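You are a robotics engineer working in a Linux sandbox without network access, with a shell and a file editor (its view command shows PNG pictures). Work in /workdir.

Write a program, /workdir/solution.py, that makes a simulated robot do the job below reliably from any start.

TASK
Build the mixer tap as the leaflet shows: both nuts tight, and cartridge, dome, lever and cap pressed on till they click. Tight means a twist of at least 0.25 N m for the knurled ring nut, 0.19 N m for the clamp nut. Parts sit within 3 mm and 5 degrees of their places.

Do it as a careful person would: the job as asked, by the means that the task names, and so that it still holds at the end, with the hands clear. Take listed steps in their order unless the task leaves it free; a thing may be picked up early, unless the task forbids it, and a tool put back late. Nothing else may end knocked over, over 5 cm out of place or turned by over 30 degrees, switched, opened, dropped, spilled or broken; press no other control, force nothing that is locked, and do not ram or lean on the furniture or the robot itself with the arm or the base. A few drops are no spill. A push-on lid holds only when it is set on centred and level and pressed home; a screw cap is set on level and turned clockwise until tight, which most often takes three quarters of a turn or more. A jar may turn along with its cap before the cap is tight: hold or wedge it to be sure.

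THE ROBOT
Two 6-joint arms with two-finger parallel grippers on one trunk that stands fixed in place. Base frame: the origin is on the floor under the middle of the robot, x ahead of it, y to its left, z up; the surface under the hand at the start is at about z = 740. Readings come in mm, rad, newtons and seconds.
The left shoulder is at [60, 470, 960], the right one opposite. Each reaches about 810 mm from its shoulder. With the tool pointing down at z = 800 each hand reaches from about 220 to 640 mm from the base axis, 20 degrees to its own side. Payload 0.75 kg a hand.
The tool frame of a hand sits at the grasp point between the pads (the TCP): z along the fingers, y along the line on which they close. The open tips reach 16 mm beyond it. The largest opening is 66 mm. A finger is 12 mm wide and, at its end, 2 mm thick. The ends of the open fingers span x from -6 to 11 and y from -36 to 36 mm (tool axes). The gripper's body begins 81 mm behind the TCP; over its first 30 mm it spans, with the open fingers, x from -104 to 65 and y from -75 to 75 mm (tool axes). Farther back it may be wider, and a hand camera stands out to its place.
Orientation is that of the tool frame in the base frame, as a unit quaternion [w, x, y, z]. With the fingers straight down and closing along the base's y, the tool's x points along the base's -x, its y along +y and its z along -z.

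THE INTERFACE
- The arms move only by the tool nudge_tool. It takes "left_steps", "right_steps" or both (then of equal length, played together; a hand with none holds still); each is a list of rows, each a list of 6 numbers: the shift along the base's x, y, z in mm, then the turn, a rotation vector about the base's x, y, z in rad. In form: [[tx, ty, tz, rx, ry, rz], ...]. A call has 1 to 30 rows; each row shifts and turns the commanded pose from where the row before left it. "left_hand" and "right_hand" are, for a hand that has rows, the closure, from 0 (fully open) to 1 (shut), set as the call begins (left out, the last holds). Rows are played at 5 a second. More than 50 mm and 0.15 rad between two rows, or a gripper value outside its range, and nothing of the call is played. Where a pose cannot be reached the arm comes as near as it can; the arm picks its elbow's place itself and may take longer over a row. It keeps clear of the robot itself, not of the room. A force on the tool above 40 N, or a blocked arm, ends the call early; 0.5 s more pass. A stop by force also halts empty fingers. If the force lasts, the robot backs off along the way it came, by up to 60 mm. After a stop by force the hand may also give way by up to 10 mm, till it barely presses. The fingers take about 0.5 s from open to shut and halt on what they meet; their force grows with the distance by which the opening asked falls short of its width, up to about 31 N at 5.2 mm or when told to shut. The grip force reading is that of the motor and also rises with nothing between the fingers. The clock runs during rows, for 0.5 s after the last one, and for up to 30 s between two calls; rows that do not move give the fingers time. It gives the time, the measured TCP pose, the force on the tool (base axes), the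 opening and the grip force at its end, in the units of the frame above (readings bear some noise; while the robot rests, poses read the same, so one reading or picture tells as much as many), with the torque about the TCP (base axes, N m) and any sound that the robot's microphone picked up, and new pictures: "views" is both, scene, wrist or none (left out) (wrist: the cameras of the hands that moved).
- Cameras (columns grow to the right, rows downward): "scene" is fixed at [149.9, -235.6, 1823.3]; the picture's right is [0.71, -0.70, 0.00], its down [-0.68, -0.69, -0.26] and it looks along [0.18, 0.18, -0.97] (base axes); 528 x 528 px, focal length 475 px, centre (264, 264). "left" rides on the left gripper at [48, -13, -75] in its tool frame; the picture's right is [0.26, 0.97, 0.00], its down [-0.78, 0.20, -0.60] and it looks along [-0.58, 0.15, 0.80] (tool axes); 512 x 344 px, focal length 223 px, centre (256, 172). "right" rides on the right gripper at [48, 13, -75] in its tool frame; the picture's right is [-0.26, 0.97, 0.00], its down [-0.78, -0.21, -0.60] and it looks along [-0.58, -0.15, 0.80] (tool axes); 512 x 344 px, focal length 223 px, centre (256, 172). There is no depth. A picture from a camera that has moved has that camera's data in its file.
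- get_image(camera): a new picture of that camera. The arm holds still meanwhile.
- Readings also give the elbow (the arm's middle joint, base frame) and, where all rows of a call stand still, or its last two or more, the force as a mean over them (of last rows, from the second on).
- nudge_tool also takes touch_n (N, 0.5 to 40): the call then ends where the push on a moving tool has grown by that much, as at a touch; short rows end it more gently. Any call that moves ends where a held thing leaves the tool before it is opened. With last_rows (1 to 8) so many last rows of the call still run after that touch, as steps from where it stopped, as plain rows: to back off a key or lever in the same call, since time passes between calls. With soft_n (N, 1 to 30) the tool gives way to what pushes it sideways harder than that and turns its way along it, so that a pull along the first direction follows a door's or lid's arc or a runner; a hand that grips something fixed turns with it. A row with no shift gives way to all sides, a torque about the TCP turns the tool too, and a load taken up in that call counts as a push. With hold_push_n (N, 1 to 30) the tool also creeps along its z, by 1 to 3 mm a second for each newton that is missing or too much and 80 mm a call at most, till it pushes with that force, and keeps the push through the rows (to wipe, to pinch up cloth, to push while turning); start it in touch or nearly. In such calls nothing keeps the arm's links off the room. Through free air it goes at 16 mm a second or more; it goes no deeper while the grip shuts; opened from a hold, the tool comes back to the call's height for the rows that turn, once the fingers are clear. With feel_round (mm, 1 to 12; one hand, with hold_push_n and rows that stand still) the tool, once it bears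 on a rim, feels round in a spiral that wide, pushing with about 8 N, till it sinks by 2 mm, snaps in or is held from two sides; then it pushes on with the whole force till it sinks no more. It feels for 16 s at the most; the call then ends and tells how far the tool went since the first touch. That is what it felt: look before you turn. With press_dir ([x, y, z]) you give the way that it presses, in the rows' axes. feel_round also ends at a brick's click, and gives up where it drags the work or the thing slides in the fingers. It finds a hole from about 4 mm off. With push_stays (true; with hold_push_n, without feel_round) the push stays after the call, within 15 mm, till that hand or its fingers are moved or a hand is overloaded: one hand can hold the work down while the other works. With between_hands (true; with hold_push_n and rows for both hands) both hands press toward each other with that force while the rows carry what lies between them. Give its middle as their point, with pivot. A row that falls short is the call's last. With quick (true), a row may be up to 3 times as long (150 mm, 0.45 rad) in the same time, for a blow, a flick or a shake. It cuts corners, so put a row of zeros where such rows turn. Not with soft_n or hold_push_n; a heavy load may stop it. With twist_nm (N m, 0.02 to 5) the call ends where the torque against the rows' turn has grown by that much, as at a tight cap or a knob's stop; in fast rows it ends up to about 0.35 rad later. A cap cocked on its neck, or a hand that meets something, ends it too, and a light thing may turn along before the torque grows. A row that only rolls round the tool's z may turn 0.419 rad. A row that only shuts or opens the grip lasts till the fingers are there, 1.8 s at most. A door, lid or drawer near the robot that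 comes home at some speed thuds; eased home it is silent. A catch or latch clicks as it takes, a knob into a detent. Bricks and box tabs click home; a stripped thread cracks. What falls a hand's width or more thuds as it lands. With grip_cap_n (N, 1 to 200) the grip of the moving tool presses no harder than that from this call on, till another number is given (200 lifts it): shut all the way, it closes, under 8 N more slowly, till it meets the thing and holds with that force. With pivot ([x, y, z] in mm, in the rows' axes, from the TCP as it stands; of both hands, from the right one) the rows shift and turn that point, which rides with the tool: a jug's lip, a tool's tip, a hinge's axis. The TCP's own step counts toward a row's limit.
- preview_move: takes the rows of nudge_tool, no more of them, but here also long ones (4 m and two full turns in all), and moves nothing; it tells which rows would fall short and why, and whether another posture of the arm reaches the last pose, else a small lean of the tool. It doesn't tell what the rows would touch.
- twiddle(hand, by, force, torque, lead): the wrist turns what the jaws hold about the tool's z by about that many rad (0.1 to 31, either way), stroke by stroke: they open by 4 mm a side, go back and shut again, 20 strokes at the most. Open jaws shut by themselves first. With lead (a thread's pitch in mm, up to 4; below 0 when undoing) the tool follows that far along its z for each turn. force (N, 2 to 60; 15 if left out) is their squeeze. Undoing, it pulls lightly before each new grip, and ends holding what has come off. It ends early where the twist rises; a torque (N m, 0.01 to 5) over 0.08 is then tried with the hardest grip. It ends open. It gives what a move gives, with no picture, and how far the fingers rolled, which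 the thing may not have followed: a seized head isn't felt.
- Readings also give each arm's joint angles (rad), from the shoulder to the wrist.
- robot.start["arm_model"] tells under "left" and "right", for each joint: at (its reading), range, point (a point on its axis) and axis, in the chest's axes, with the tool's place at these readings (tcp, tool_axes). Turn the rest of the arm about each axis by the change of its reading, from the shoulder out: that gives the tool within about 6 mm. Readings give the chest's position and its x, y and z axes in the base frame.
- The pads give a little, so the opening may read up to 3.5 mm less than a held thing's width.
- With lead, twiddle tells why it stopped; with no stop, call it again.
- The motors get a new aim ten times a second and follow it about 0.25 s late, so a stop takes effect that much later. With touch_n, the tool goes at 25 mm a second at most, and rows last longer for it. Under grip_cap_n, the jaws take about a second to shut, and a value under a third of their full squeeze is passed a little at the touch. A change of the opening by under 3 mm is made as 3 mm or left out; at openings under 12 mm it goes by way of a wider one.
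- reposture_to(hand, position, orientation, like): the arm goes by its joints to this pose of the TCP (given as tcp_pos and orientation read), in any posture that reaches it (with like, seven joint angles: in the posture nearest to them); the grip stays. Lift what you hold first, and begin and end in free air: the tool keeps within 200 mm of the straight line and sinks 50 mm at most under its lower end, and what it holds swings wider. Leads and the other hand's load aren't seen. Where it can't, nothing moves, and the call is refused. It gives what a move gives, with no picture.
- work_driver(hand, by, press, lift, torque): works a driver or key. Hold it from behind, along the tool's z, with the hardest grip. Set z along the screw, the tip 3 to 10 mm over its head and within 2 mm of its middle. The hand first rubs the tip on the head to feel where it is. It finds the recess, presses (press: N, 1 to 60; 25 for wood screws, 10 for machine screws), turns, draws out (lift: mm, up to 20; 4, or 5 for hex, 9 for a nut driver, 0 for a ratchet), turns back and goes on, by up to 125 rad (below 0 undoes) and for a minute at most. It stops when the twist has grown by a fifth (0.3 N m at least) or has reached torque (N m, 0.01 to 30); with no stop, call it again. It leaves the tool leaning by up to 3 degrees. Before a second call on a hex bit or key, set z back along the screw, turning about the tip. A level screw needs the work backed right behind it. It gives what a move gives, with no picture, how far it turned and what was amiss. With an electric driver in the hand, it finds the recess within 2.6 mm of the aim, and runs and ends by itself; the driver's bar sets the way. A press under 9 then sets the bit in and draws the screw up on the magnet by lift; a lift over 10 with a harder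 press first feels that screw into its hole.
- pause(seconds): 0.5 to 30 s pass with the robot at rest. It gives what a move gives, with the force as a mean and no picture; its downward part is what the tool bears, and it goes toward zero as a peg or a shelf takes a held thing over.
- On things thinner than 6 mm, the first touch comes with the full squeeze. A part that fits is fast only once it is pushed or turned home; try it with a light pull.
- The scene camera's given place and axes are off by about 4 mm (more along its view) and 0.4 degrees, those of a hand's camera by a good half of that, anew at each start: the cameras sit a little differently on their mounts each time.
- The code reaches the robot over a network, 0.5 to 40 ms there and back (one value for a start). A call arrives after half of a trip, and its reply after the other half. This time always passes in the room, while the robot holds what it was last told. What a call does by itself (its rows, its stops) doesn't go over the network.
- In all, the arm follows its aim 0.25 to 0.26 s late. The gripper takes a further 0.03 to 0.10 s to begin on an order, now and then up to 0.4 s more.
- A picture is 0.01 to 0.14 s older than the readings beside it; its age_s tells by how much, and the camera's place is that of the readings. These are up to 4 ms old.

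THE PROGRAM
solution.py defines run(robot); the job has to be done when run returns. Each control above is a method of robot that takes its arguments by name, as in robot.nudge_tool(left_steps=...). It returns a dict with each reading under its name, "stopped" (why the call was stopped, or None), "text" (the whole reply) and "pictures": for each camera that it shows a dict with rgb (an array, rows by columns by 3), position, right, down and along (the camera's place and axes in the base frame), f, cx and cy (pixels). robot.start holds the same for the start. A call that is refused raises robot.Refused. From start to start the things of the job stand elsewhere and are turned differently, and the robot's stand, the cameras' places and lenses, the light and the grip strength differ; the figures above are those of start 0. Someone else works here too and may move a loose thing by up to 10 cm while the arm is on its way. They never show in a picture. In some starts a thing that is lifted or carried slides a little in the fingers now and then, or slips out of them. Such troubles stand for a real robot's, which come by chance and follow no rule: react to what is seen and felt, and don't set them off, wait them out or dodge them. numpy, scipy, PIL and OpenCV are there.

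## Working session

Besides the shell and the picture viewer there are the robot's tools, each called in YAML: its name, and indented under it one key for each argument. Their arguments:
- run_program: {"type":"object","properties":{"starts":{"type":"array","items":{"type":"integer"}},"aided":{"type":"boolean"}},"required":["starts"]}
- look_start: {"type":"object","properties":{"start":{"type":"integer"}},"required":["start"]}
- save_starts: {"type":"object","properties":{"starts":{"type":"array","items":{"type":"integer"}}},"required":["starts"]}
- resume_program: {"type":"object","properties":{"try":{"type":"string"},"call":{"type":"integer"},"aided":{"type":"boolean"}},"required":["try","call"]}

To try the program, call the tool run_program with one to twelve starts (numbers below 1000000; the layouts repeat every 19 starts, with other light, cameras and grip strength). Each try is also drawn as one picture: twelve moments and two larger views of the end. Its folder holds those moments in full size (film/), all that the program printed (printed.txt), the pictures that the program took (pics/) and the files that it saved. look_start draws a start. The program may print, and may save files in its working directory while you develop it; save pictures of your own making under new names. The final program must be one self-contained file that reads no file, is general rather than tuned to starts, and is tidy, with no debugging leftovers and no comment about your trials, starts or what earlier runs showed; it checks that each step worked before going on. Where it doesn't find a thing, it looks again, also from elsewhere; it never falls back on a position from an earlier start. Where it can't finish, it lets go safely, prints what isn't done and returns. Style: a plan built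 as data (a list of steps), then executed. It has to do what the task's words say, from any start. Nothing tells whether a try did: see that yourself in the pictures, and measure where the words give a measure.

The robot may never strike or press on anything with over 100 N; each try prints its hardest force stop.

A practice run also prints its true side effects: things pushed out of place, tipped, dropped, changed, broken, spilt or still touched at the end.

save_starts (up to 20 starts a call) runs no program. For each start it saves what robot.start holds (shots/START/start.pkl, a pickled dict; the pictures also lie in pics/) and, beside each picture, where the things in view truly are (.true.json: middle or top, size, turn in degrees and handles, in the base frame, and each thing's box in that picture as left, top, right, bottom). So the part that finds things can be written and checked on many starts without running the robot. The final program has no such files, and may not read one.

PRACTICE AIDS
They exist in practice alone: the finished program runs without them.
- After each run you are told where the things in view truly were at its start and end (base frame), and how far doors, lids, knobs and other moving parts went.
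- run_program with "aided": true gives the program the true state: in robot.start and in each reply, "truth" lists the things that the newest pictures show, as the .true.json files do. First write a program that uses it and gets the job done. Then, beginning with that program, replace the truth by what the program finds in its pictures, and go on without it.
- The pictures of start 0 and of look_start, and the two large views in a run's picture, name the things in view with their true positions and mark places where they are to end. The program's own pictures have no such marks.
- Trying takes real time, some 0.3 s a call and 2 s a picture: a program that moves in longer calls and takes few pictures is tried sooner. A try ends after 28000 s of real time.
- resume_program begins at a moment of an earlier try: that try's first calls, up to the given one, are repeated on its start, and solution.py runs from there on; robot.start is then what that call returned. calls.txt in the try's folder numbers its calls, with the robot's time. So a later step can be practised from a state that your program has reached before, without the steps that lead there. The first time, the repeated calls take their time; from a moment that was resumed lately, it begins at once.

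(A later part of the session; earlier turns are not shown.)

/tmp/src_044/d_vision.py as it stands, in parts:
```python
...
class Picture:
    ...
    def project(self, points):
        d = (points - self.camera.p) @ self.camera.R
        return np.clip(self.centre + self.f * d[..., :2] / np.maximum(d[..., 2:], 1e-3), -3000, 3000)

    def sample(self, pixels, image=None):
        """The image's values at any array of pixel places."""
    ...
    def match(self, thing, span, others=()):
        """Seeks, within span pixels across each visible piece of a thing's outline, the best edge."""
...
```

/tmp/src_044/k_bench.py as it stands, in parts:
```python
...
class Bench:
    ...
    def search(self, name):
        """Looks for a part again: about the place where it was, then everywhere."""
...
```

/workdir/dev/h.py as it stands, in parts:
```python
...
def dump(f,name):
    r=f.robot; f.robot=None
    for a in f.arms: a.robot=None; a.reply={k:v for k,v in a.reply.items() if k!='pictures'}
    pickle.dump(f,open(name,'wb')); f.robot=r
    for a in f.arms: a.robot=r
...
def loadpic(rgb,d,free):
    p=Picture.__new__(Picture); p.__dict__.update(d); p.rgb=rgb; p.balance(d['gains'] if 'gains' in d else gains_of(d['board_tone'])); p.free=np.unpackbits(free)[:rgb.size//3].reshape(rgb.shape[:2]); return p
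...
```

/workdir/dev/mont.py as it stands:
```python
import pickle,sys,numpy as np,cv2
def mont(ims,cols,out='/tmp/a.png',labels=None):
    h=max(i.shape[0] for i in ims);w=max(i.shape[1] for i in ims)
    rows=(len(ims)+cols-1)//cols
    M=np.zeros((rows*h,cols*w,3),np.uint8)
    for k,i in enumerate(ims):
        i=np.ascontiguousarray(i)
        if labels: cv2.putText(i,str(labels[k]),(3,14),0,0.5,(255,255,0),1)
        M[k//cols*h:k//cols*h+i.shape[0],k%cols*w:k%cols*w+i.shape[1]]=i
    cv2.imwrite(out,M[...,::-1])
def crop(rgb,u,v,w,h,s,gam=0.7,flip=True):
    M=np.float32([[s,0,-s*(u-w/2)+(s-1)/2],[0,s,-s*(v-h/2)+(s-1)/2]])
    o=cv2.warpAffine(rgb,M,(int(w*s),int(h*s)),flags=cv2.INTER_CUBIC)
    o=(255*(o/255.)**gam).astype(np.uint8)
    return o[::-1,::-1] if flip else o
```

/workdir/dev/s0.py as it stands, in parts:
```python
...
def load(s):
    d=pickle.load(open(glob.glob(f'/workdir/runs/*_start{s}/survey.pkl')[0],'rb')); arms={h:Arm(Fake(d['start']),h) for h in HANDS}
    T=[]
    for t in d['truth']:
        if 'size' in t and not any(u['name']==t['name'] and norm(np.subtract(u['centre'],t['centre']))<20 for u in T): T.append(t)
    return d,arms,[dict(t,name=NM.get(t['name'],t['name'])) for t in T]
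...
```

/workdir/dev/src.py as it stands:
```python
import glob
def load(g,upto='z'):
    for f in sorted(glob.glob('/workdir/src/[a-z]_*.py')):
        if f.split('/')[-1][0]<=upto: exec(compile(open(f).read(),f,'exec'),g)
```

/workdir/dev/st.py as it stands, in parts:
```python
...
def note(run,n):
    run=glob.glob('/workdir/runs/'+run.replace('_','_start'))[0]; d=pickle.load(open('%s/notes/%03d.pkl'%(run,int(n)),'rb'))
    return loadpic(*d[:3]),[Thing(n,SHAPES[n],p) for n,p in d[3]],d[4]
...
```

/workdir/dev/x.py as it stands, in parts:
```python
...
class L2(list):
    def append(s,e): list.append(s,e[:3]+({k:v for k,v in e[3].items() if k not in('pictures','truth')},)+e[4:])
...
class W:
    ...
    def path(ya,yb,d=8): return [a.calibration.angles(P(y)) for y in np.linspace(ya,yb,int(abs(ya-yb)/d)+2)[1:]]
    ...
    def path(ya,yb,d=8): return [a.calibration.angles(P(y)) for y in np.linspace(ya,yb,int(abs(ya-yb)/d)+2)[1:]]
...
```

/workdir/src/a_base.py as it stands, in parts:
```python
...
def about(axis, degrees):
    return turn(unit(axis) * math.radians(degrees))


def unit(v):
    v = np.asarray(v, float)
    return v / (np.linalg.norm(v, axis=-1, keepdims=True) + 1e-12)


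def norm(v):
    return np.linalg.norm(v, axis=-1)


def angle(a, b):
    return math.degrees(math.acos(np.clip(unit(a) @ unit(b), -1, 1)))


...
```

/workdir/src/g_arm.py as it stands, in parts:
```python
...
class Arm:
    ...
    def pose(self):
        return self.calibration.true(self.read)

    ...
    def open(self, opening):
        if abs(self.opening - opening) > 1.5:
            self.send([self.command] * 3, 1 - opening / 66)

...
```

```bash
cd /workdir; grep -E " load .* t1[5-8][0-9] " runs/0[34]*_*/log.txt | cut -c1-150; echo; awk '$1<450' runs/042_start110/log.txt | cut -c1-420 | grep -v " lower "; echo; awk '$1>630 && $1<720' runs/044_start115/log.txt | cut -c1-150
```

```text
runs/035_start41/log.txt:1213.8 load cap 22.80 0.59 [-0.5 -0.2 1.7] [0.2 -1.7 0.0] #77 T[471.0 -411.0 783.0] t180 y-93
runs/042_start102/log.txt:1230.3 load cap 22.80 0.60 [-0.9 -0.4 0.7] [0.1 -3.4 0.0] #73 T[567.0 -470.0 767.0] t180 y-131
runs/042_start110/log.txt:383.7 load base ring 57.80 0.59 [0.2 -0.5 -1.2] [-0.2 -4.9 -0.3] #21 T[531.0 291.0 784.0] t177 y161
runs/042_start110/log.txt:417.8 load base ring 57.60 0.29 [-0.9 0.4 -0.6] [0.2 -3.1 0.6] #24 T[489.0 0.0 904.0] t180 y-93
runs/042_start98/log.txt:1382.8 load cap 22.80 0.62 [-0.5 -0.2 1.9] [0.1 -2.5 0.0] #86 T[470.0 -410.0 785.0] t179 y-92
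runs/044_start121/log.txt:1290.3 load cap 23.00 0.52 [-0.7 -0.1 1.7] [0.1 -3.4 0.0] #77 T[471.0 -411.0 784.0] t179 y93

0.0 STEP find the parts (0) cpu 0 calls 0
48.6 calibrated left 11 0.67 [0.5 -0.5 -0.1 -1.8 -0.3 -1.8] [-7.3 1.3 0.4] [483.9 -0.4 756.0] 
95.2 calibrated right 11 0.70 [-0.3 0.2 0.0 0.4 0.0 1.9] [-8.2 -0.3 -0.3] [484.1 -0.7 756.0] 
95.2 found #1 slide ring [409.8 209.9 766.6] t0 0.79; slide ring [510.0 209.5 766.7] t0 0.80; clamp nut [435.2 306.8 769.0] t0 0.77; limiter ring [355.3 -41.6 760.2] t1 0.85; cartridge [442.3 -129.8 773.6] t89 0.72; base seal [409.6 124.7 765.5] t0 0.66; cap [433.5 -251.4 762.0] t0 0.87; lever [362.8 -255.6 767.9] t0 0.72; spout [521.9 -175.7 789.2] t1 0.62; ring nut [360.1 288.1 762.1] t0 0.82; dome [363.0 -117.4 77
95.2 STEP stand the cartridge up, so that it cannot roll (1) cpu 53 calls 48
95.2 pick right cartridge (1 -90 0) [442.3 -129.8 773.6] tilt 89.96 slant 0.04 
129.9 see cartridge 0.66 [0.2 0.1 0.0] [-0.0 -0.0 -0.2] #2 T[459.0 -134.0 773.0] t90 y44
136.3 at [-0.8 -0.2 0.6] [0.2 -0.3 2.7] 
139.8 set down cartridge [474.9 -137.2 773.5] tilt 90.00 slant 0.00 
145.9 load cartridge 33.60 0.55 [-0.2 -0.1 -0.7] [0.0 1.6 0.1] #3 T[449.0 -144.0 796.0] t90 y-85
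151.9 down [0.3 0.2 1.4] [0.6 0.0 6.1] 
158.2 see cartridge 0.65 [1.5 -0.6 0.0] [-0.0 0.0 0.9] #4 T[451.0 -146.0 774.0] t90 y-74
158.2 pick right cartridge (1 50 0) [454.1 -144.1 773.5] tilt 90.00 slant 40.00 
168.0 see cartridge 0.70 [0.0 -0.4 0.0] [-0.0 0.0 -0.4] #5 T[451.0 -146.0 774.0] t90 y-74
173.5 at [0.1 0.3 0.0] [-4.2 -4.1 4.5] 
177.0 set down cartridge [451.7 -143.3 756.0] tilt 0.00 slant 50.00 
187.4 load cartridge 33.40 0.35 [0.2 0.0 -0.7] [0.0 0.3 -0.2] #6 T[458.0 -143.0 812.0] t0 y-157
190.3 down [1.8 0.4 0.5] [-4.4 -4.2 5.9] 
197.0 see cartridge 0.57 [0.7 0.0 0.0] [-0.0 -0.0 0.3] #7 T[461.0 -142.0 790.0] t0 y-157
197.0 STEP fit the base seal (2) cpu 56 calls 88
197.0 pick left base seal (0 -20 0) [409.6 124.7 765.5] tilt 0.00 slant 20.00 
208.8 see base seal 0.49 [0.0 0.5 0.0] [-0.0 -0.0 -0.0] #8 T[416.0 126.0 765.0] t0 y-90
216.3 at [0.5 0.8 -0.7] [3.3 -1.6 2.2] 
227.0 load base seal 3.80 0.89 [2.6 0.3 1.0] [2.3 1.0 0.2] #9 T[489.0 -3.0 903.0] t2 y-6
227.0 body 0.71 plate 52.94 [1.0 0.5 0.0] -0.39 #10 T[491.0 1.0 820.0] t0 y-90
233.9 over left (0 -20 0) 18.90 [-0.0 0.4 134.1 0.4 0.5] 
240.9 hooked [-1.0 -0.8 119.0 -5.0 8.8] [1.3 -0.2 2.2] 
259.8 body 0.79 plate 141.88 [-0.9 -0.2 -0.0] -0.32 #11 T[491.0 1.0 820.0] t0 y-90
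259.8 on tap? base seal 0.83 [0.3 -0.5 106.3] 17.83 -1.41 #12 T[490.0 1.0 865.0] t18 y-9
259.8 STEP fit the base ring (3) cpu 58 calls 121
259.8 pick left base ring (0 -25 0) [536.7 349.0 757.7] tilt 25.52 slant 0.57 
265.9 see base ring 0.60 [-0.5 0.2 0.3] [-0.8 -0.3 0.2] #13 T[542.0 351.0 758.0] t26 y-10
271.1 at [0.1 -0.3 -0.7] [12.5 -2.5 -4.5] 
274.6 set down base ring [513.2 300.5 756.0] tilt 0.00 slant 25.00 
279.7 load base ring 56.80 0.68 [0.9 -0.5 -1.0] [-0.2 -0.7 -0.9] #14 T[519.0 302.0 786.0] t1 y79
282.9 down [1.4 -0.7 1.5] [-8.3 1.8 5.4] 
287.9 see base ring 0.59 [0.3 -0.4 0.0] [0.0 -0.0 0.0] #15 T[519.0 301.0 762.0] t0 y78
287.9 pick left base ring (0 -20 0) [513.9 299.8 761.5] tilt 0.00 slant 20.00 
291.4 see base ring 0.52 [-0.3 0.5 0.0] [0.0 -0.0 -0.0] #16 T[519.0 301.0 762.0] t0 y78
298.9 at [0.4 -0.5 1.6] [-10.2 2.3 1.6] 
311.8    !! stopped in row 7 (left hand): the held thing left the tool; the commanded pose is now the measured one 
311.8 TROUBLE the left arm was stopped: stopped in row 7 (left hand): the held thing left the tool; the commanded pose is now the measured one 
338.9 body 0.68 plate 139.69 [-0.0 -0.3 -0.0] -0.18 #17 T[491.0 1.0 820.0] t0 y-90
338.9 on tap? base ring 0.40 [1.0 0.3 101.6] 3.38 -0.07 #18 T[528.0 95.0 770.0] t162 y85
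360.5 searched base ring False (([522.3 93.5 769.8] 16.21)) #19 base ring [522.3 93.5 769.8] t16 0.66
360.5 pick left base ring (0 -10 0) [522.3 93.5 769.8] tilt 16.21 slant 6.44 
368.8 see base ring 0.65 [-0.4 0.3 0.6] [0.2 -0.5 0.3] #20 T[528.0 95.0 770.0] t162 y85
374.2 at [0.3 -0.1 -0.4] [-14.1 9.3 1.8] 
377.7 set down base ring [525.1 288.5 756.0] tilt 0.00 slant 10.00 
383.7 load base ring 57.80 0.59 [0.2 -0.5 -1.2] [-0.2 -4.9 -0.3] #21 T[531.0 291.0 784.0] t177 y161
387.1 down [2.1 -2.3 2.5] [-7.4 3.0 6.2] 
392.1 see base ring 0.59 [0.0 -0.5 0.1] [0.0 -0.0 0.0] #22 T[533.0 287.0 762.0] t180 y161
392.1 pick left base ring (0 -20 0) [526.8 285.4 761.6] tilt 0.00 slant 20.00 
395.7 see base ring 0.58 [0.3 0.1 0.1] [0.0 0.0 0.0] #23 T[533.0 287.0 762.0] t180 y161
403.1 at [0.8 -0.1 -0.0] [-4.0 -0.2 1.3] 
417.8 load base ring 57.60 0.29 [-0.9 0.4 -0.6] [0.2 -3.1 0.6] #24 T[489.0 0.0 904.0] t180 y-93
417.8 body 0.70 plate 72.86 [0.7 0.4 0.0] -0.27 #25 T[491.0 1.0 820.0] t0 y-90
421.1 over left (0 -20 0) 20.14 [-0.2 0.4 133.7 -0.2 0.2] 
442.1 pick left slide ring (0 -20 0) [510.0 209.5 766.7] tilt 0.01 slant 19.99 

640.1 see ring nut 0.68 [-0.1 -0.2 -0.0] [0.0 0.0 -0.0] #39 T[316.0 129.0 746.0] t0 y-71
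646.2 at [-0.4 0.6 -0.7] [-5.4 -11.7 3.1] 
656.5 load ring nut 53.90 0.40 [-4.0 -0.1 8.7] [-0.2 17.5 -0.1] #40 T[490.0 -101.0 899.0] t1 y-26
656.5 body 0.63 plate 59.08 [-0.3 0.1 0.0] 0.18 #41 T[491.0 -99.0 820.0] t0 y-90
664.1 over right (0 -20 0) 2.65 [0.4 0.2 138.0 -0.2 -0.2] 
665.7 lower [-2.0 0.0 125.7 0.0 0.1] [16.8 14.1 1.0] 
667.2 lower [-1.6 -1.4 113.8 -0.3 0.3] [-7.7 -6.5 0.3] 
668.8 lower [1.4 -3.4 105.2 -0.3 0.0] [-2.2 -3.0 3.1] 
671.9 started 72 [-1.0 -3.4 105.7 -0.6 0.2] [1.7 0.4 -1.6] 
676.2 STEP point the spout to the front (9) cpu 71 calls 340
686.5 body 0.70 plate 132.69 [-0.2 0.1 0.0] 0.08 #42 T[491.0 -99.0 820.0] t0 y-90
686.5 on tap? spout 0.56 [-0.3 1.0 38.4] 0.78 -0.95 #43 T[405.0 -96.0 823.0] t1 y-92
699.1 pointed 22.40 [-0.2 0.4 0.0] [4.7 6.1 -2.4] 
712.4 body 0.70 plate 134.18 [-0.2 -0.2 0.0] 0.06 #44 T[491.0 -99.0 820.0] t0 y-90
712.4 on tap? spout 0.63 [0.1 -0.5 38.1] 0.66 1.23 #45 T[405.0 -101.0 823.0] t1 y-88
```

```bash
cd /workdir; cat dev/n.py; cat dev/st.py; grep -h "load base ring" runs/0[34]*_*/log.txt | awk '{print $5, $(NF-1)}' | sort | uniq -c | awk '{printf "%s:%s x%s  ", $2,$3,$1}'; python3 - <<'E'
import sys,pickle; sys.path.insert(0,'/workdir/dev')
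import h,cv2,numpy as np
ims=[]
for n in (13,14,15,16,20,21,22,23):
    rgb,d,free,th,tr=pickle.load(open('/workdir/runs/042_start110/notes/%03d.pkl'%n,'rb'))
    p=h.loadpic(rgb,d,free); u=np.round(p.project(th[0][1](np.array([0,0,6.])))).astype(int)
    im=np.pad(rgb,((90,90),(90,90),(0,0)))[u[1]+90-75:u[1]+90+75,u[0]+90-80:u[0]+90+80]
    ims.append(cv2.resize(im,None,fx=2.5,fy=2.5,interpolation=cv2.INTER_CUBIC)[::-1,::-1])
cv2.imwrite('/tmp/a.png',np.vstack([np.hstack(ims[:4]),np.hstack(ims[4:])])[...,::-1])
E
```

```text
"""n.py run n n n [crop]: montage of note pictures -> /tmp/a.png"""
import sys,glob,pickle,cv2,numpy as np; sys.path.insert(0,'/workdir/dev')
from mont import mont
ims,lab=[],[]; run=None; sc=.5; crop=None
for a in sys.argv[1:]:
    if a.startswith('s='): sc=float(a[2:]); continue
    if a.startswith('c='): crop=list(map(int,a[2:].split(','))); continue
    if '_' in a: run=glob.glob('/workdir/runs/'+a.replace('_','_start'))[0]; continue
    im=cv2.imread('%s/notes/%03d.jpg'%(run,int(a)))[...,::-1]
    if crop: im=im[crop[1]:crop[3],crop[0]:crop[2]]
    ims.append(cv2.resize(im,None,fx=sc,fy=sc,interpolation=cv2.INTER_AREA)); lab.append(run.split('start')[1]+'#'+a)
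mont(ims,min(len(ims),max(1,1540//max(i.shape[1] for i in ims))),labels=lab)
import sys; sys.path.insert(0,'/workdir/dev')
from h import *
def state(run,k):
    f=pickle.load(open(glob.glob('/workdir/runs/'+run.replace('_','_start'))[0]+'/m%d.pkl'%k,'rb')); f.fittings=[s for s in PLAN[k:] if s.entry]; f.fitted=[s for s in PLAN[:k] if s.entry]
    f.body.shape=assembled(f.fitted); f.finished=assembled(f.fitted+f.fittings)
    for t in f.loose: t.shape=SHAPES[t.name]
    return upgrade(f)
def note(run,n):
    run=glob.glob('/workdir/runs/'+run.replace('_','_start'))[0]; d=pickle.load(open('%s/notes/%03d.pkl'%(run,int(n)),'rb'))
    return loadpic(*d[:3]),[Thing(n,SHAPES[n],p) for n,p in d[3]],d[4]
def part(f,name): return [t for t in f.loose if t.name==name][0]
54.20:t0 x1  54.90:t0 x1  56.80:t0 x2  56.80:t1 x3  56.80:t15 x1  56.80:t17 x1  56.80:t2 x1  56.90:t0 x2  56.90:t1 x1  57.00:t0 x8  57.00:t1 x4  57.00:t2 x2  57.00:t3 x3  57.00:t90 x1  57.10:t1 x1  57.10:t26 x1  57.20:t0 x6  57.20:t1 x4  57.30:t0 x5  57.40:t0 x8  57.40:t1 x2  57.50:t0 x1  57.60:t180 x1  57.70:t0 x7  57.70:t1 x2  57.80:t0 x5  57.80:t1 x1  57.80:t177 x1  57.90:t0 x4  57.90:t1 x2  57.90:t2 x1  58.00:t0 x1  58.00:t1 x2  
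```

View /tmp/a.png

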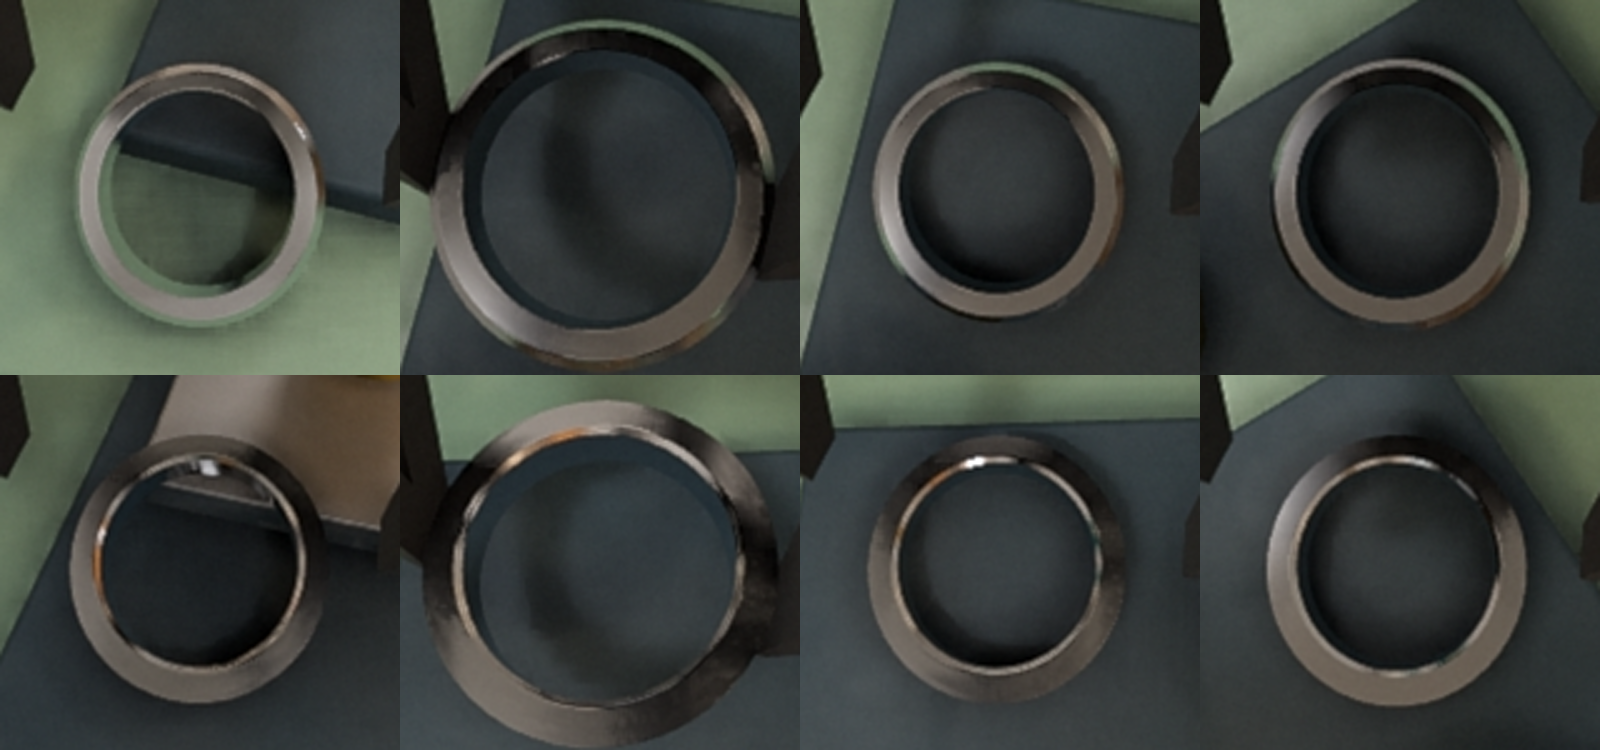

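```bash
cd /workdir; sed -n 1,210p src/i_find.py; sed -n 250,280p src/i_find.py
```

```text
# ---------------------------------------------------------------- finding things

PALE, BLACK, WHITE, SCARLET, YELLOW, AZURE, BARE, EVERY = range(8)
COLOURS = {"base seal": BLACK, "cap": BLACK, "slide ring": WHITE, "limiter ring": SCARLET, "clamp nut": YELLOW, "cartridge": AZURE}
BOARD_COLOUR = np.array([75, 78, 82])
LEAFLET_FOOT = np.array([(0, y, 0) for y in np.linspace(-210, 210, 40)])
LEAFLET_SLOPE = 2.1     # the steepest that it stands


def seek(thing, pictures, shifts, yaws, blur):
    """Tries the outline of a thing that stands level at all shifts and yaws, and fits it. Returns the share that is seen."""
    start, options = thing.pose, []
    for yaw in yaws:
        thing.pose, scores = start.turned(about(Z, yaw)), np.zeros(len(shifts))
        for picture in pictures:
            points, _, normals, _, weights, rows = (values[::4] for values in picture.expect(thing))
            rise = picture.rise(blur, picture.project(points + shifts[:, None]), normals, thing.shape.wires[rows, 12:15])
            scores += np.clip(rise * 8 * blur, 0, 1) @ weights
        options.append((scores.max(), thing.pose.shifted(shifts[scores.argmax()])))
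    thing.pose = max(options, key=lambda option: option[0])[1]
    return fit(thing, pictures, ON_A_SURFACE, (8, 5, 3, 2))


def tones(colours):
    """Redness, blueness and lightness."""
    red, green, blue = np.moveaxis(np.log(colours + 4), -1, 0)
    return np.stack([red - green, blue - green, green], -1)


def white_balance(pictures, board):
    """The gains that give the board its standard colour, whatever the light and the camera's cast."""
    points = board.pose(grid(steps(-95, 95, 10), steps(-330, 330, 10), [0]))
    colours = np.concatenate([p.sample(p.project(points), p.rgb)[p.shows(p.project(points))] for p in pictures])
    return BOARD_COLOUR / np.exp(np.median(np.log(colours + 0.5) - np.log(colours + 0.5)[:, 1:2], 0)) / np.median(colours[:, 1])


class Haze:
    """For each point in the space over the table: the share of the pictures that show each colour there."""

    LAYER, LAYERS = 6.0, 15

    def __init__(self, pictures, ground):
        self.ground, (rows, columns) = ground, Relief.SIZE
        votes = np.zeros((2, self.LAYERS, rows, columns, 4), np.float32)
        for picture in pictures:
            red, blue, light = np.moveaxis(tones(picture.image) - np.float32(tones(BOARD_COLOUR)), -1, 0)
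            grey = (red > 0.075) & (red < 0.32) & (blue > -0.4)
            masks = np.stack([(red > 0.075) & (red < 0.6) & (blue > -0.7), grey & (light < 0.2), grey & (light > 0.65), red > 0.7,
                              (blue < -0.7) & (red < 0.7), blue > 0.15, (red < 0.075) & (abs(blue + 0.1) < 0.25), red < 9], -1)
            rays = unit(np.c_[grid(*map(np.arange, red.shape))[:, ::-1] - picture.centre, np.full(red.size, picture.f)])
            weight = np.clip(-rays @ picture.camera.R[2] - 0.45, 0, 1).reshape(red.shape) * widened(picture.free, -12)
            masks = masks * np.float32(weight[..., None] * (250 / (picture.camera.p[2] - TABLE_Z)) ** 2)
            halves = [np.ascontiguousarray(half) for half in np.split(masks, 2, -1)]
            lens = np.array([[picture.f, 0, picture.centre[0]], [0, picture.f, picture.centre[1]], Z]) @ picture.camera.R.T
            for layer in range(self.LAYERS):
                first = ground.board([*LOW + Relief.CELL / 2, TABLE_Z - BOARD_Z + layer * self.LAYER]) - picture.camera.p
                plane = lens @ np.c_[ground.board.R[:, 1::-1] * Relief.CELL, first]
                ahead = np.uint8(plane[2, 0] * np.arange(columns) + plane[2, 1] * np.arange(rows)[:, None] > -plane[2, 2])
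                for total, half in zip(votes, halves):
                    seen = cv2.warpPerspective(half, plane, (columns, rows), flags=cv2.WARP_INVERSE_MAP | cv2.INTER_NEAREST)
                    cv2.add(total[layer], seen, total[layer], ahead)
        votes[1, ..., 3] += 0.01
        self.shares = np.empty((EVERY, self.LAYERS, rows, columns), np.float32)
        for colour, shares in enumerate(self.shares):
            shares[:] = votes[colour // 4, ..., colour % 4] / votes[1, ..., 3]
        self.shares[PALE] *= TABLE_Z + self.LAYER * np.arange(self.LAYERS)[:, None, None] > ground.heights - 2

    def voxels(self, points):
        layers = np.clip(np.rint((points[..., 2] - TABLE_Z) / self.LAYER), 0, self.LAYERS - 1).astype(np.int32)
        return layers * np.int32(Relief.SIZE.prod()) + self.ground.cells(points)

    def contrast(self, colour, points, ways, across=((-2.5, 4),)):
        """How much more of a colour there is inside an outline than outside."""
        inside, outside = (sum(self.shares[colour].take(self.voxels(points + k * ways)) for k in side) for side in zip(*across))
        return (inside - outside).mean(-1) / len(across)

    def rate(self, colour, shape, wires, poses):
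        origins, axes = np.array([pose.p for pose in poses]), np.array([pose.R.T for pose in poses])
        points, ways, _ = outline(wires, axes[:, :, 2] * 400 + shape.centre)
        return self.contrast(colour, points @ axes + origins[:, None], ways @ axes, ((-1.5, 2), (-3.5, 5)))

    def scan(self, colour, points, ways, places):
        """The mean contrast of an outline about the origin, when it is put at each of the places."""
        origin, shares = self.ground.board([1, 1, TABLE_Z - BOARD_Z]), self.shares[colour]
        inside, outside = (self.voxels(origin + points + k * ways) - self.voxels(origin) for k in (-2.5, 4))
        voxels = self.voxels(places)[:, None]
        return (shares.take(voxels + inside, mode="clip") - shares.take(voxels + outside, mode="clip")).mean(1)


def find_leaflet(haze):
    """The leaflet's foot, a pale straight edge behind the board. Returns the heights of the leaflet."""
    ground, options = haze.ground, []
    places = ground.board(grid(steps(105, 250, 3), steps(-200, 200, 8), [TABLE_Z - BOARD_Z]))
    ends = np.array([(x, y, 1.7 * x) for x in (5, 10, 15, 20) for y in (-210, 210)])
    points, ways = np.r_[LEAFLET_FOOT, ends], np.r_[LEAFLET_FOOT * 0 - X, unit(ends * Y)] * 1.5
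    for yaw in np.arange(-24, 24.1, 1.5):
        R = ground.board.R @ about(Z, yaw)
        scores = haze.contrast(PALE, points @ R.T + places[:, None], ways @ R.T)
        options.append((scores.max(), Pose(places[scores.argmax()], R)))
    score, foot = max(options, key=lambda option: option[0])
    local = foot.inv(ground.places)
    return np.float32(TABLE_Z + np.clip(local[..., 0] * LEAFLET_SLOPE, 0, 280) * (abs(local[..., 1]) < 220) * (score > 0.15))


def find_table(haze):
    """Which cells lie over the table."""
    bare = widened(widened(np.uint8(haze.shares[BARE, 1] > 0.7), -10), 10)
    patches = cv2.findContours(bare, cv2.RETR_EXTERNAL, cv2.CHAIN_APPROX_SIMPLE)[0]
    patches = [patch for patch in patches if cv2.contourArea(patch) > 1000 and LOW[0] + patch[:, 0, 1].max() * Relief.CELL > 0]
    if not patches:
        raise Trouble("the table is not in sight")
    hull = cv2.convexHull(np.concatenate(patches))
    return widened(cv2.fillConvexPoly(np.zeros_like(bare), hull, 1), -8)


def skyline(shape, axes, colour, count=48):
    """The numbers of some wires that show from above and border on the colour."""
    eye = axes.T @ Z * 400 + shape.centre
    points, ways, shown = outline(shape.wires, eye)
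    beside = Shape.beside(shape.wires, points, ways)
    shown &= (colour == PALE) | np.all(shape.wires[:, 12:15] == shape.wires[0, 12:15], 1)
    rows = np.flatnonzero(shown & ~shape.hides(beside, eye) & (shape.depth(beside + 3.5 * ways) < 0))
    lengths = np.cumsum(shape.wires[rows, 17])
    return rows[np.searchsorted(lengths, np.linspace(0, lengths[-1], count, endpoint=False))]


def guesses(name, haze, free):
    """For each stance of a part the poses, at rest, in which it fits the haze best. `free` marks the cells to try."""
    shape, colour, ground = SHAPES[name], COLOURS.get(name, PALE), haze.ground
    hazy = widened((haze.shares[colour, :11].max(0) > 0.5) * free, min(shape.radius, 28))
    places = ground.places[::2, ::2][(hazy * free)[::2, ::2] > 0]
    for stance, rest in stances(name).items():
        if stance == "on its other side" and name not in POINTED or stance == "upside down" and name in EITHER_WAY_UP:
            continue
        wires, spins = shape.wires[skyline(shape, rest.R, colour)], name in POINTED or "side" in stance
        points, ways, _ = outline(wires, rest.R[2] * 400 + shape.centre)
        turns = np.array([about(Z, yaw) for yaw in np.arange(0, 360, min(15, 700 / shape.radius) if spins else 360)])
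        scores = np.array([haze.scan(colour, rest(points) @ R.T, ways @ (R @ rest.R).T, places) for R in turns])
        which, where = np.unravel_index(np.argsort(-scores, None)[:200 if spins else 2000], scores.shape)
        if not len(where):
            return
        poses = come_to_rest(shape, places[where], turns[which] @ rest.R, ground)
        scores = haze.rate(colour, shape, wires, poses)
        marks = np.array([pose([shape.centre, shape.centre + 45 * Z] + [-shape.radius * X] * (name in POINTED)) for pose in poses])
        for _ in range(2 + (stance == "upright") * (1 + 2 * (colour == PALE))):
            best = scores.argmax()
            if scores[best] > 0.06:
                yield poses[best]
            scores[norm(marks - marks[best]).max(1) < max(12, shape.radius / 3)] = 0


def best_views(thing, pictures, count):
    """The pictures that show most of a thing's outline."""
    points = thing.pose(thing.shape.wires[::6, :3])
    merits = [(p.shows(p.project(points)) / norm(points - p.camera.p)).sum() for p in pictures]
    return [pictures[k] for k in np.argsort(merits)[::-1][:count] if merits[k] > 0]


def sharpness(shape, poses, pictures, blur=1.3):
    """For each of many poses of a shape, how well the pictures show its outline there."""
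    wires = shape.wires[::1 + len(shape.wires) // 90]
    origins, axes = np.array([pose.p for pose in poses])[:, None], np.array([pose.R.T for pose in poses])
    found, sought = 0, 1
    for picture in pictures:
        eyes = np.array([pose.inv(picture.camera.p) for pose in poses])
        points, ways, shown = outline(wires, eyes)
        middle = len(poses) // 2
        shown &= ~shape.hides(Shape.beside(wires, points[middle], ways[middle]), eyes[middle])
        pixels = picture.project(points @ axes + origins)
        normals = unit(picture.project((points + ways * 0.1) @ axes + origins) - pixels)
        rise, weights = np.maximum(picture.rise(blur, pixels, normals, wires[:, 12:15]), 0), shown * picture.shows(pixels) * wires[:, 17]
        found, sought = found + (rise / (rise + 0.1 / blur) * weights).sum(1), sought + weights.sum(1)
    return found / sought


def polish(thing, pictures, ground):
    """Slides and turns a part, at rest, to where its outline is sharpest."""
    shape = thing.shape
    for stride in (8, 8, 4) * (thing.name in POINTED) + (3, 3, 1.5):
        spins = thing.name in POINTED or abs(thing.pose.z[2]) < 0.3
        near = grid([-stride, 0, stride], [-stride, 0, stride], [-stride, 0, stride] if spins else [0])
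        axes = [about(Z, k * 50 / shape.radius) @ thing.pose.R for k in near[:, 2]]
        poses = come_to_rest(shape, thing.centre + near, axes, ground, (8, 8, 4, 2, 1))
        thing.pose = poses[sharpness(shape, poses, pictures).argmax()]


def lies_flat(thing):
    return any(abs(angle(thing.pose.z, Z) - angle(rest.z, Z)) < 1.5 for rest in stances(thing.name).values())


def examine(thing, pictures, ground, others=()):
    """Fits a part that lies at rest. Returns the share of its outline that is seen, and how much outline that is."""
    def fit_leaning(part):
        return fit(part, pictures, (3, 3, 2, 6, 6, 6), (5, 4, 3, 2, 2), others) - 0.05

    polish(thing, pictures, ground)
    share = fit(thing, pictures, (3, 3, 0.2, 0.1, 0.1, 5), (3, 2, 2), others) if lies_flat(thing) else fit_leaning(thing)
    if thing.name in POINTED and 0.2 < share < 0.6:     # it may have rolled against an edge
        points = thing.shape.surface(4)
        for pose in [thing.pose.turned(about(thing.pose.R[:, 0], roll), thing.centre) for roll in (-45, -22, 22, 45)]:
            rolled = Thing(thing.name, thing.shape, pose.shifted(Z * ground.lift(pose(points))))
            better = fit_leaning(rolled)
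            if better > share + 0.03 and abs(ground.lift(rolled.pose(points))) < 2.5:
                thing.pose, share = rolled.pose, better
    return share, sum(p.expect(thing, others)[4].sum() for p in pictures)


def fit_in_hand(thing, picture, soft, others):
    for pair in itertools.combinations(range(len(chosen)), 2):
        a, b = (chosen[k] for k in pair)
        swapped = [max(((share, thing) for share, _, thing in options
                        if thing.name == named.name and norm((thing.centre - placed.centre)[:2]) < 8),
                       key=lambda option: option[0], default=(-1, None)) for named, placed in ((a[1], b[1]), (b[1], a[1]))]
        if swapped[0][0] + swapped[1][0] > a[0] + b[0] + 0.01:
            chosen[pair[0]], chosen[pair[1]] = swapped
    return [thing for _, thing in chosen]


def find_parts(names, pictures, haze, free, known):
    """Returns those of the named parts that are found in the free cells, clear of the known things."""
    found = []
    for family in (COLOURS, POINTED, names, names):
        missing = [name for name in names if name in family]
        for thing in found:
            if thing.name in missing:
                missing.remove(thing.name)
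        taken = np.uint8(Relief(haze.ground.board).plus(known[1:] + found, 4).heights > TABLE_Z)
        taken = cv2.drawContours(taken, cv2.findContours(taken, cv2.RETR_EXTERNAL, cv2.CHAIN_APPROX_SIMPLE)[0], -1, 1, -1)
        haze.shares[:BARE] *= free * (1 - taken)
        options = []
        for name in dict.fromkeys(missing):
            for pose in guesses(name, haze, free * (1 - taken)):
                thing = Thing(name, SHAPES[name], pose)
                if not any(clash(thing, other) for other in known[1:] + found):
                    options.append((*examine(thing, best_views(thing, pictures, 5), haze.ground, known[:2]), thing))
        OPTIONS.extend(options)
        found += assign(options, missing, known[1:] + found)
    return found
```

```bash
cd /workdir; grep -n "def stances" -A22 src/*.py | cut -c1-170; python3 - <<'E'
import re,glob,collections
c=collections.Counter()
for fn in sorted(glob.glob('runs/0[34]*_*/log.txt')):
    L=open(fn).read().split('\n'); 
    for i,l in enumerate(L):
        if 'TROUBLE' in l and ('left the tool' in l or 'slipped' in l):
            name=None
            for k in L[i::-1]:
                m=re.search(r'pick \w+ ([a-z ]+) \(',k)
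                if m: name=m[1]; break
            nxt=[k for k in L[i:] if ' see '+name in k][:1]
            print(fn[5:18],name,nxt[0].split('#')[1] if nxt else None)
print(len(glob.glob('runs/0[34]*_*/log.txt')))
E
```

```text
src/h_space.py:83:def stances(name):
src/h_space.py-84-    """The ways in which a part can lie on a flat top (z = 0), as poses with its centre of mass over the origin."""
src/h_space.py-85-    shape, flat = SHAPES[name], Relief(Pose(), np.zeros(Relief.SIZE, np.float32))
src/h_space.py-86-    axes = [np.eye(3), about(X, 90), about(X, -90), about(X, 180)]
src/h_space.py-87-    poses = come_to_rest(shape, np.zeros((4, 3)), axes, flat, (4, 4, 4, 4, 2, 2, 1, 1, 0.5, 0.5) * (name in POINTED))
src/h_space.py-88-    return dict(zip(("upright", "on its side", "on its other side", "upside down"), poses))
033_start31/l base ring None
035_start40/l ring nut 50 T[292.0 43.0 746.0] t0 y91
036_start66/l spout 24 T[266.0 44.0 762.0] t8 y178
036_start67/l clamp nut 61 T[315.0 101.0 750.0] t0 y-10
036_start69/l clamp nut 49 T[450.0 42.0 766.0] t0 y79
042_start100/ base seal 12 T[322.0 74.0 765.0] t0 y-94
042_start100/ spout 43 T[512.0 -379.0 762.0] t8 y0
042_start109/ clamp nut None
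042_start110/ base ring 20 T[528.0 95.0 770.0] t162 y85
042_start113/ base ring 9 T[515.0 76.0 762.0] t0 y-90
042_start95/l cartridge 70 T[410.0 -348.0 774.0] t90 y90
044_start116/ spout 27 T[426.0 -428.0 768.0] t90 y-120
044_start127/ base ring 12 T[487.0 65.0 762.0] t0 y-100
044_start128/ base ring 12 T[565.0 36.0 762.0] t0 y-176
59
```

```bash
cd /workdir; export OMP_NUM_THREADS=1; cat > dev/br.py <<'E'
import sys,re; sys.path.insert(0,'/workdir/dev')
from st import *
rows=[]
name=sys.argv[1]; top=float(sys.argv[2])
for fn in sorted(glob.glob('/workdir/runs/0[34]*_*/log.txt')):
    for l in open(fn):
        m=re.match(r'\S+ see %s (\S+) .*#(\d+) T.* t(\d+)'%name,l)
        if m and float(m[1])>0.27:
            try: p,(t,),tr=note(fn.split('/')[3].replace('start',''),m[2])
            except Exception as e: continue
            eye=t.pose.inv(p.camera.p); r=np.arange(21,31.1,0.5)
            spokes=np.array([about(Z,k)@X for k in range(0,360,10)])[:,None]*r[:,None]
            px=p.project(t.pose(spokes+Z*top*(eye[2]>0)))
            c=np.log(p.sample(px)+10)
            g=np.median(norm(np.diff(c,axis=1)),0)
            rows.append((int(m[3]),fn.split('/')[3],m[2],abs(unit(eye)[2]),g,angle(t.pose.z,Z)))
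print(' '*34,' '.join('%4.1f'%x for x in r[:-1]+.25))
up=np.array([r[4] for r in rows if r[0]<90]); print(len(up))
for q in (5,50,95): print('%34d'%q,' '.join('%4d'%(x*100) for x in np.percentile(up,q,axis=0)))
for t,run,n,e,g,a in rows:
    if t>=90 or a>90: print('%3d %3d %-18s %3s %.2f'%(t,a,run,n,e),' '.join('%4d'%(x*100) for x in g))
pickle.dump(rows,open('/tmp/br.pkl','wb'))
E
mkdir -p /tmp/w; cd /tmp/w; python3 /workdir/dev/br.py "base ring" 12
```

```text
                                   21.2 21.8 22.2 22.8 23.2 23.8 24.2 24.8 25.2 25.8 26.2 26.8 27.2 27.8 28.2 28.8 29.2 29.8 30.2 30.8
121
                                 5    2    4    6   13   10    6    2    0    0    0    1    2    6    9    5    3    3    2    2    1
                                50    5    8   21   38   31   12    3    1    1    1    2    5   16   21   13   10   10    6    3    2
                                95   11   32   58   75   56   19    7    4    3    3    4   10   28   42   37   29   39   21    7    5
162  16 042_start110        20 0.98   11   33   66   51   27   18   24   11    3    4    3    3    2    3    3   12   44   44   13    4
180   0 042_start110        22 0.99    5   23   72   65   30   13   41   19    7    4    3    2    2    2    2    3   13   18   10    4
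180   0 042_start110        23 1.00    3   26   77   74   33   11   17    8    2    1    1    1    1    2    2    6   26   44   22    6
```

```bash
cd /workdir; cat src/b_shapes.py | sed -n 1,191p; cat dev/k9.py; python3 - <<'E'
import pickle,numpy as np
rows=pickle.load(open('/tmp/br.pkl','rb'))
r=sorted((g[6:8].max()/g[12:15].max(),t,run,n,round(e,2)) for t,run,n,e,g,a in rows)
for x in r[-10:]: print(x)
E
```

```text
# ---------------------------------------------------------------- shapes

# How a surface differs in colour from what lies beside it; ANY takes an edge of either sense.
BRIGHT = unit([1, 1, 1])
DARK = -BRIGHT
RED = unit([1, -0.6, -0.4])
BRASS = unit([0.7, 0.15, -0.85])
BLUE = unit([-0.7, -0.15, 0.85])
WOOD = unit([1, 0.3, -0.4])
METAL = np.array([12, -12, 0])   # lighter or darker, but less green than the board and the table
ANY = np.zeros(3)
IN, OUT, TOP, FOOT = -1, 1, 1, -1
SKYLINE, CREASE, FLANK = 0, 1, 2


def wire(centres, tangents, side, face, radius, tint, kind, step):
    """Samples of a rounded edge between two faces with the normals `side` and `face`."""
    rows = np.zeros((len(centres), 18))
    for k, part in enumerate((centres, tangents, side, face, tint)):
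        rows[:, 3 * k:3 * k + 3] = part
    rows[:, 15:] = radius, kind, step
    return rows


def rim(r, z, side, face, tint, kind=SKYLINE, radius=0.0):
    """A circular edge about the z axis. A SKYLINE shows only as an outline, a CREASE always."""
    t = np.linspace(0, 2 * np.pi, int(max(r * 2.2, 20)), endpoint=False)
    out = np.c_[np.cos(t), np.sin(t), 0 * t]
    centres = out * (r - side * radius) + Z * (z - face * radius)
    return [wire(centres, np.cross(Z, out), side * out, face * Z, radius, tint, kind, r * t[1])]


def line(a, b, side, face, tint, kind=SKYLINE, radius=0.0, step=3.0):
    a, b = np.array(a, float), np.array(b, float)
    count = max(2, round(norm(b - a) / step))
    centres = a + np.outer((np.arange(count) + 0.5) / count, b - a)
    if kind != FLANK:
        centres -= radius * (side + face)
    return [wire(centres, unit(b - a), side, face, radius, tint, kind, norm(b - a) / count)]


def flanks(a, b, r, tint):
    """The two straight outlines of a cylinder."""
    return line(a, b, 0 * X, 0 * X, tint, FLANK, r) + line(b, a, 0 * X, 0 * X, tint, FLANK, r)


def posed(wires, pose):
    return [np.c_[pose(rows[:, :3]), (rows[:, 3:12].reshape(-1, 3) @ pose.R.T).reshape(-1, 9), rows[:, 12:]] for rows in wires]


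def faint(wires):
    """Edges of chrome that mirrors what it stands on count for less."""
    return [rows * np.r_[np.ones(17), 0.25] for rows in wires]


def frame(block, tint, radius=0.0, step=3.0, top=SKYLINE, foot=True):
    """The level edges of a block."""
    wires, low, high = [], block.low, block.high
    for along, across in ((0, 1), (1, 0)):
        for side, edge in ((-1, low), (1, high)):
            for face, z, kind in [(TOP, high[2], top)] + foot * [(FOOT, low[2], SKYLINE)]:
                a, b = np.array([0, 0, z], float), np.array([0, 0, z], float)
                a[across] = b[across] = edge[across]
                a[along], b[along] = low[along] + 1.5, high[along] - 1.5
                wires += line(a, b, side * np.eye(3)[across], face * Z, tint, kind, radius, step)
    return wires


def steps(first, last, step):
    return np.linspace(first, last, int(np.max(np.abs(np.subtract(last, first))) / step) + 2)


def grid(*axes):
    return np.stack(np.meshgrid(*axes, indexing="ij"), -1).reshape(-1, len(axes))


class Tube:
    """A hollow or full cylinder about the z axis."""

    def __init__(self, inner, outer, foot, top):
        self.inner, self.outer, self.foot, self.top = inner, outer, foot, top

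    def hides(self, points, eye):
        ray = unit(eye - points) + 1e-9
        ends = (np.array([self.foot + 0.6, self.top - 0.6])[:, None] - points[:, 2]) / ray[:, 2]
        near, far = np.maximum(ends.min(0), 0.5), np.minimum(ends.max(0), norm(eye - points))
        closest = -(points * ray)[:, :2].sum(1) / (ray[:, :2] ** 2).sum(1)
        r = [norm(points[:, :2] + ray[:, :2] * t[:, None]) for t in (near, far, np.clip(closest, near, far))]
        return (near < far) & (r[2] < self.outer - 0.6) & (np.maximum(r[0], r[1]) > self.inner + 0.6)

    def depth(self, points):
        r, z = norm(points[..., :2]), points[..., 2]
        return np.min([self.outer - r, r - (self.inner or -99), z - self.foot, self.top - z], axis=0)

    def surface(self, step):
        circles = [(self.outer, z) for z in steps(self.foot, self.top, step)]
        circles += [(r, z) for r in steps(self.inner, self.outer, step)[:-1] for z in (self.foot, self.top)]
        return np.array([(r * math.cos(t), r * math.sin(t), z) for r, z in circles
                         for t in steps(0, 2 * np.pi, step / (r + step))[1:]])


class Placed:
    """A solid or a whole shape, at a pose."""

    def __init__(self, solid, pose):
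        self.solid, self.pose, self.back = solid, pose, pose.inv

    def hides(self, points, eye):
        return self.solid.hides(self.back(points), self.back(eye))

    def depth(self, points):
        return self.solid.depth(self.back(points))

    def surface(self, step):
        return self.pose(self.solid.surface(step))


def rod(a, b, r):
    return Placed(Tube(0, r, 0, norm(np.subtract(b, a))), Pose(a, swing(Z, np.subtract(b, a))))


class Block:
    def __init__(self, low, high):
        self.low, self.high = np.array(low, float), np.array(high, float)

    def hides(self, points, eye):
        ends = (np.array([self.low + 0.9, self.high - 0.9])[:, None] - points) / (unit(eye - points) + 1e-9)
        return np.maximum(ends.min(0).max(1), 0.5) < np.minimum(ends.max(0).min(1), norm(eye - points))

    def depth(self, points):
        return np.minimum(points - self.low, self.high - points).min(-1)

    def surface(self, step):
        points = grid(*(steps(a, b, step) for a, b in zip(self.low, self.high)))
        return points[self.depth(points) < 1e-6]


class Shape:
    """The edges by which a thing is known, the solids that it is made of, and its centre of mass."""

    def __init__(self, wires, solids, centre=(0, 0, 0)):
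        self.wires, self.solids, self.centre = np.concatenate(wires), solids, np.array(centre, float)

    @staticmethod
    def beside(wires, points, ways):
        """Points just off the outline. What shows of a chrome cylinder is narrower than it is."""
        return points + ways * (0.5 + 0.25 * wires[:, 15:16] * (wires[:, 16:17] == FLANK))

    def hides(self, points, eye):
        """Which points (in this shape's frame) lie behind it, as seen from the eye."""
        return np.any([solid.hides(points, eye) for solid in self.solids], axis=0)

    def depth(self, points):
        """How deep points lie inside it."""
        return np.max([solid.depth(points) for solid in self.solids], axis=0)

    @functools.cache
    def surface(self, step):
        points = np.concatenate([solid.surface(step) for solid in self.solids])
        return points[self.depth(points) < 0.5]

    def radius(self):
        return norm(self.surface(4) - self.centre).max()


def outline(wires, eye):
    """Where the wires show from the eye (or from many eyes): points, outward ways, and which show."""
    centre, tangent, side, face = (wires[:, 3 * k:3 * k + 3] for k in range(4))
    radius, kind = wires[:, 15:16], wires[:, 16]
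    sight = eye[..., None, :] - centre
    out = unit(np.cross(tangent, sight))
    on_side, on_face = (sight * side).sum(-1) > 0, (sight * face).sum(-1) > 0
    skyline, crease = on_side != on_face, on_side & on_face & (kind == CREASE)
    way = np.where(crease[..., None], side, side + face)
    out = np.where((out * way).sum(-1, keepdims=True) < 0, -out, out)
    points = centre + radius * np.where(crease[..., None], 0.7 * (side + face), out)
    return points, out, skyline | crease | (kind == FLANK)


@dataclass(eq=False)
class Thing:
    name: str
    shape: Shape
    pose: Pose

    @property
    def centre(self):
        return self.pose(self.shape.centre)
"""offline: mounts and first move for each fitting, from a saved state; set-downs are noisy.  k9.py run k [seed] [last]"""
import sys; sys.path.insert(0,'/workdir/dev')
from h import *
run,k=sys.argv[1:3]; k=int(k); rng=np.random.default_rng(int(sys.argv[3]) if len(sys.argv)>3 else 0); last=int(sys.argv[4]) if len(sys.argv)>4 else 99
from st import state; f=state(run,k)
def pick(arm,thing,grasp): f._p=(arm,thing,grasp); return True
def set_down(arm,tool,rest):
    a,t,g=f._p; print('   shift',t.name,a.hand,g.kind,t.centre,'->',rest.p,'t%d'%angle(rest.z,Z),'slant %d'%slant(tool)); t.pose=rest; t.pose=rest.turned(about(Z,rng.normal()*1),t.centre).shifted(rng.normal(size=3)*[2.5,2.5,0])
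f.pick=pick; f.set_down=set_down
for s in PLAN[k:last]:
    t0=time.time()
    try:
        if s.action in (Fitter.stand_up,Fitter.make_room): s.action(f,s)
        elif s.entry:
            a,t,g=f.prepare(s,f.relief); m=f.mounts(s)[a,g.kind][1]
            print(s.part,a.hand,g.kind,'roll %d'%np.degrees(a.calibration.angles(f.seat(s.entry)@m.tool)[5]),'%.1fs'%(time.time()-t0)); f.attach(s,t)
    except Trouble as e: print('TROUBLE',e)
(np.float32(0.5816159), 0, '033_start31', '15', np.float64(0.94))
(np.float32(0.6208053), 0, '044_start128', '10', np.float64(0.69))
(np.float32(0.8094924), 0, '042_start109', '10', np.float64(0.67))
(np.float32(0.97406316), 29, '036_start67', '14', np.float64(0.38))
(np.float32(1.0325664), 0, '033_start31', '16', np.float64(0.87))
(np.float32(1.0352533), 0, '036_start67', '16', np.float64(0.36))
(np.float32(1.1366189), 29, '036_start67', '13', np.float64(0.99))
(np.float32(6.0120416), 180, '042_start110', '23', np.float64(1.0))
(np.float32(7.370474), 162, '042_start110', '20', np.float64(0.98))
(np.float32(13.9227495), 180, '042_start110', '22', np.float64(0.99))
```

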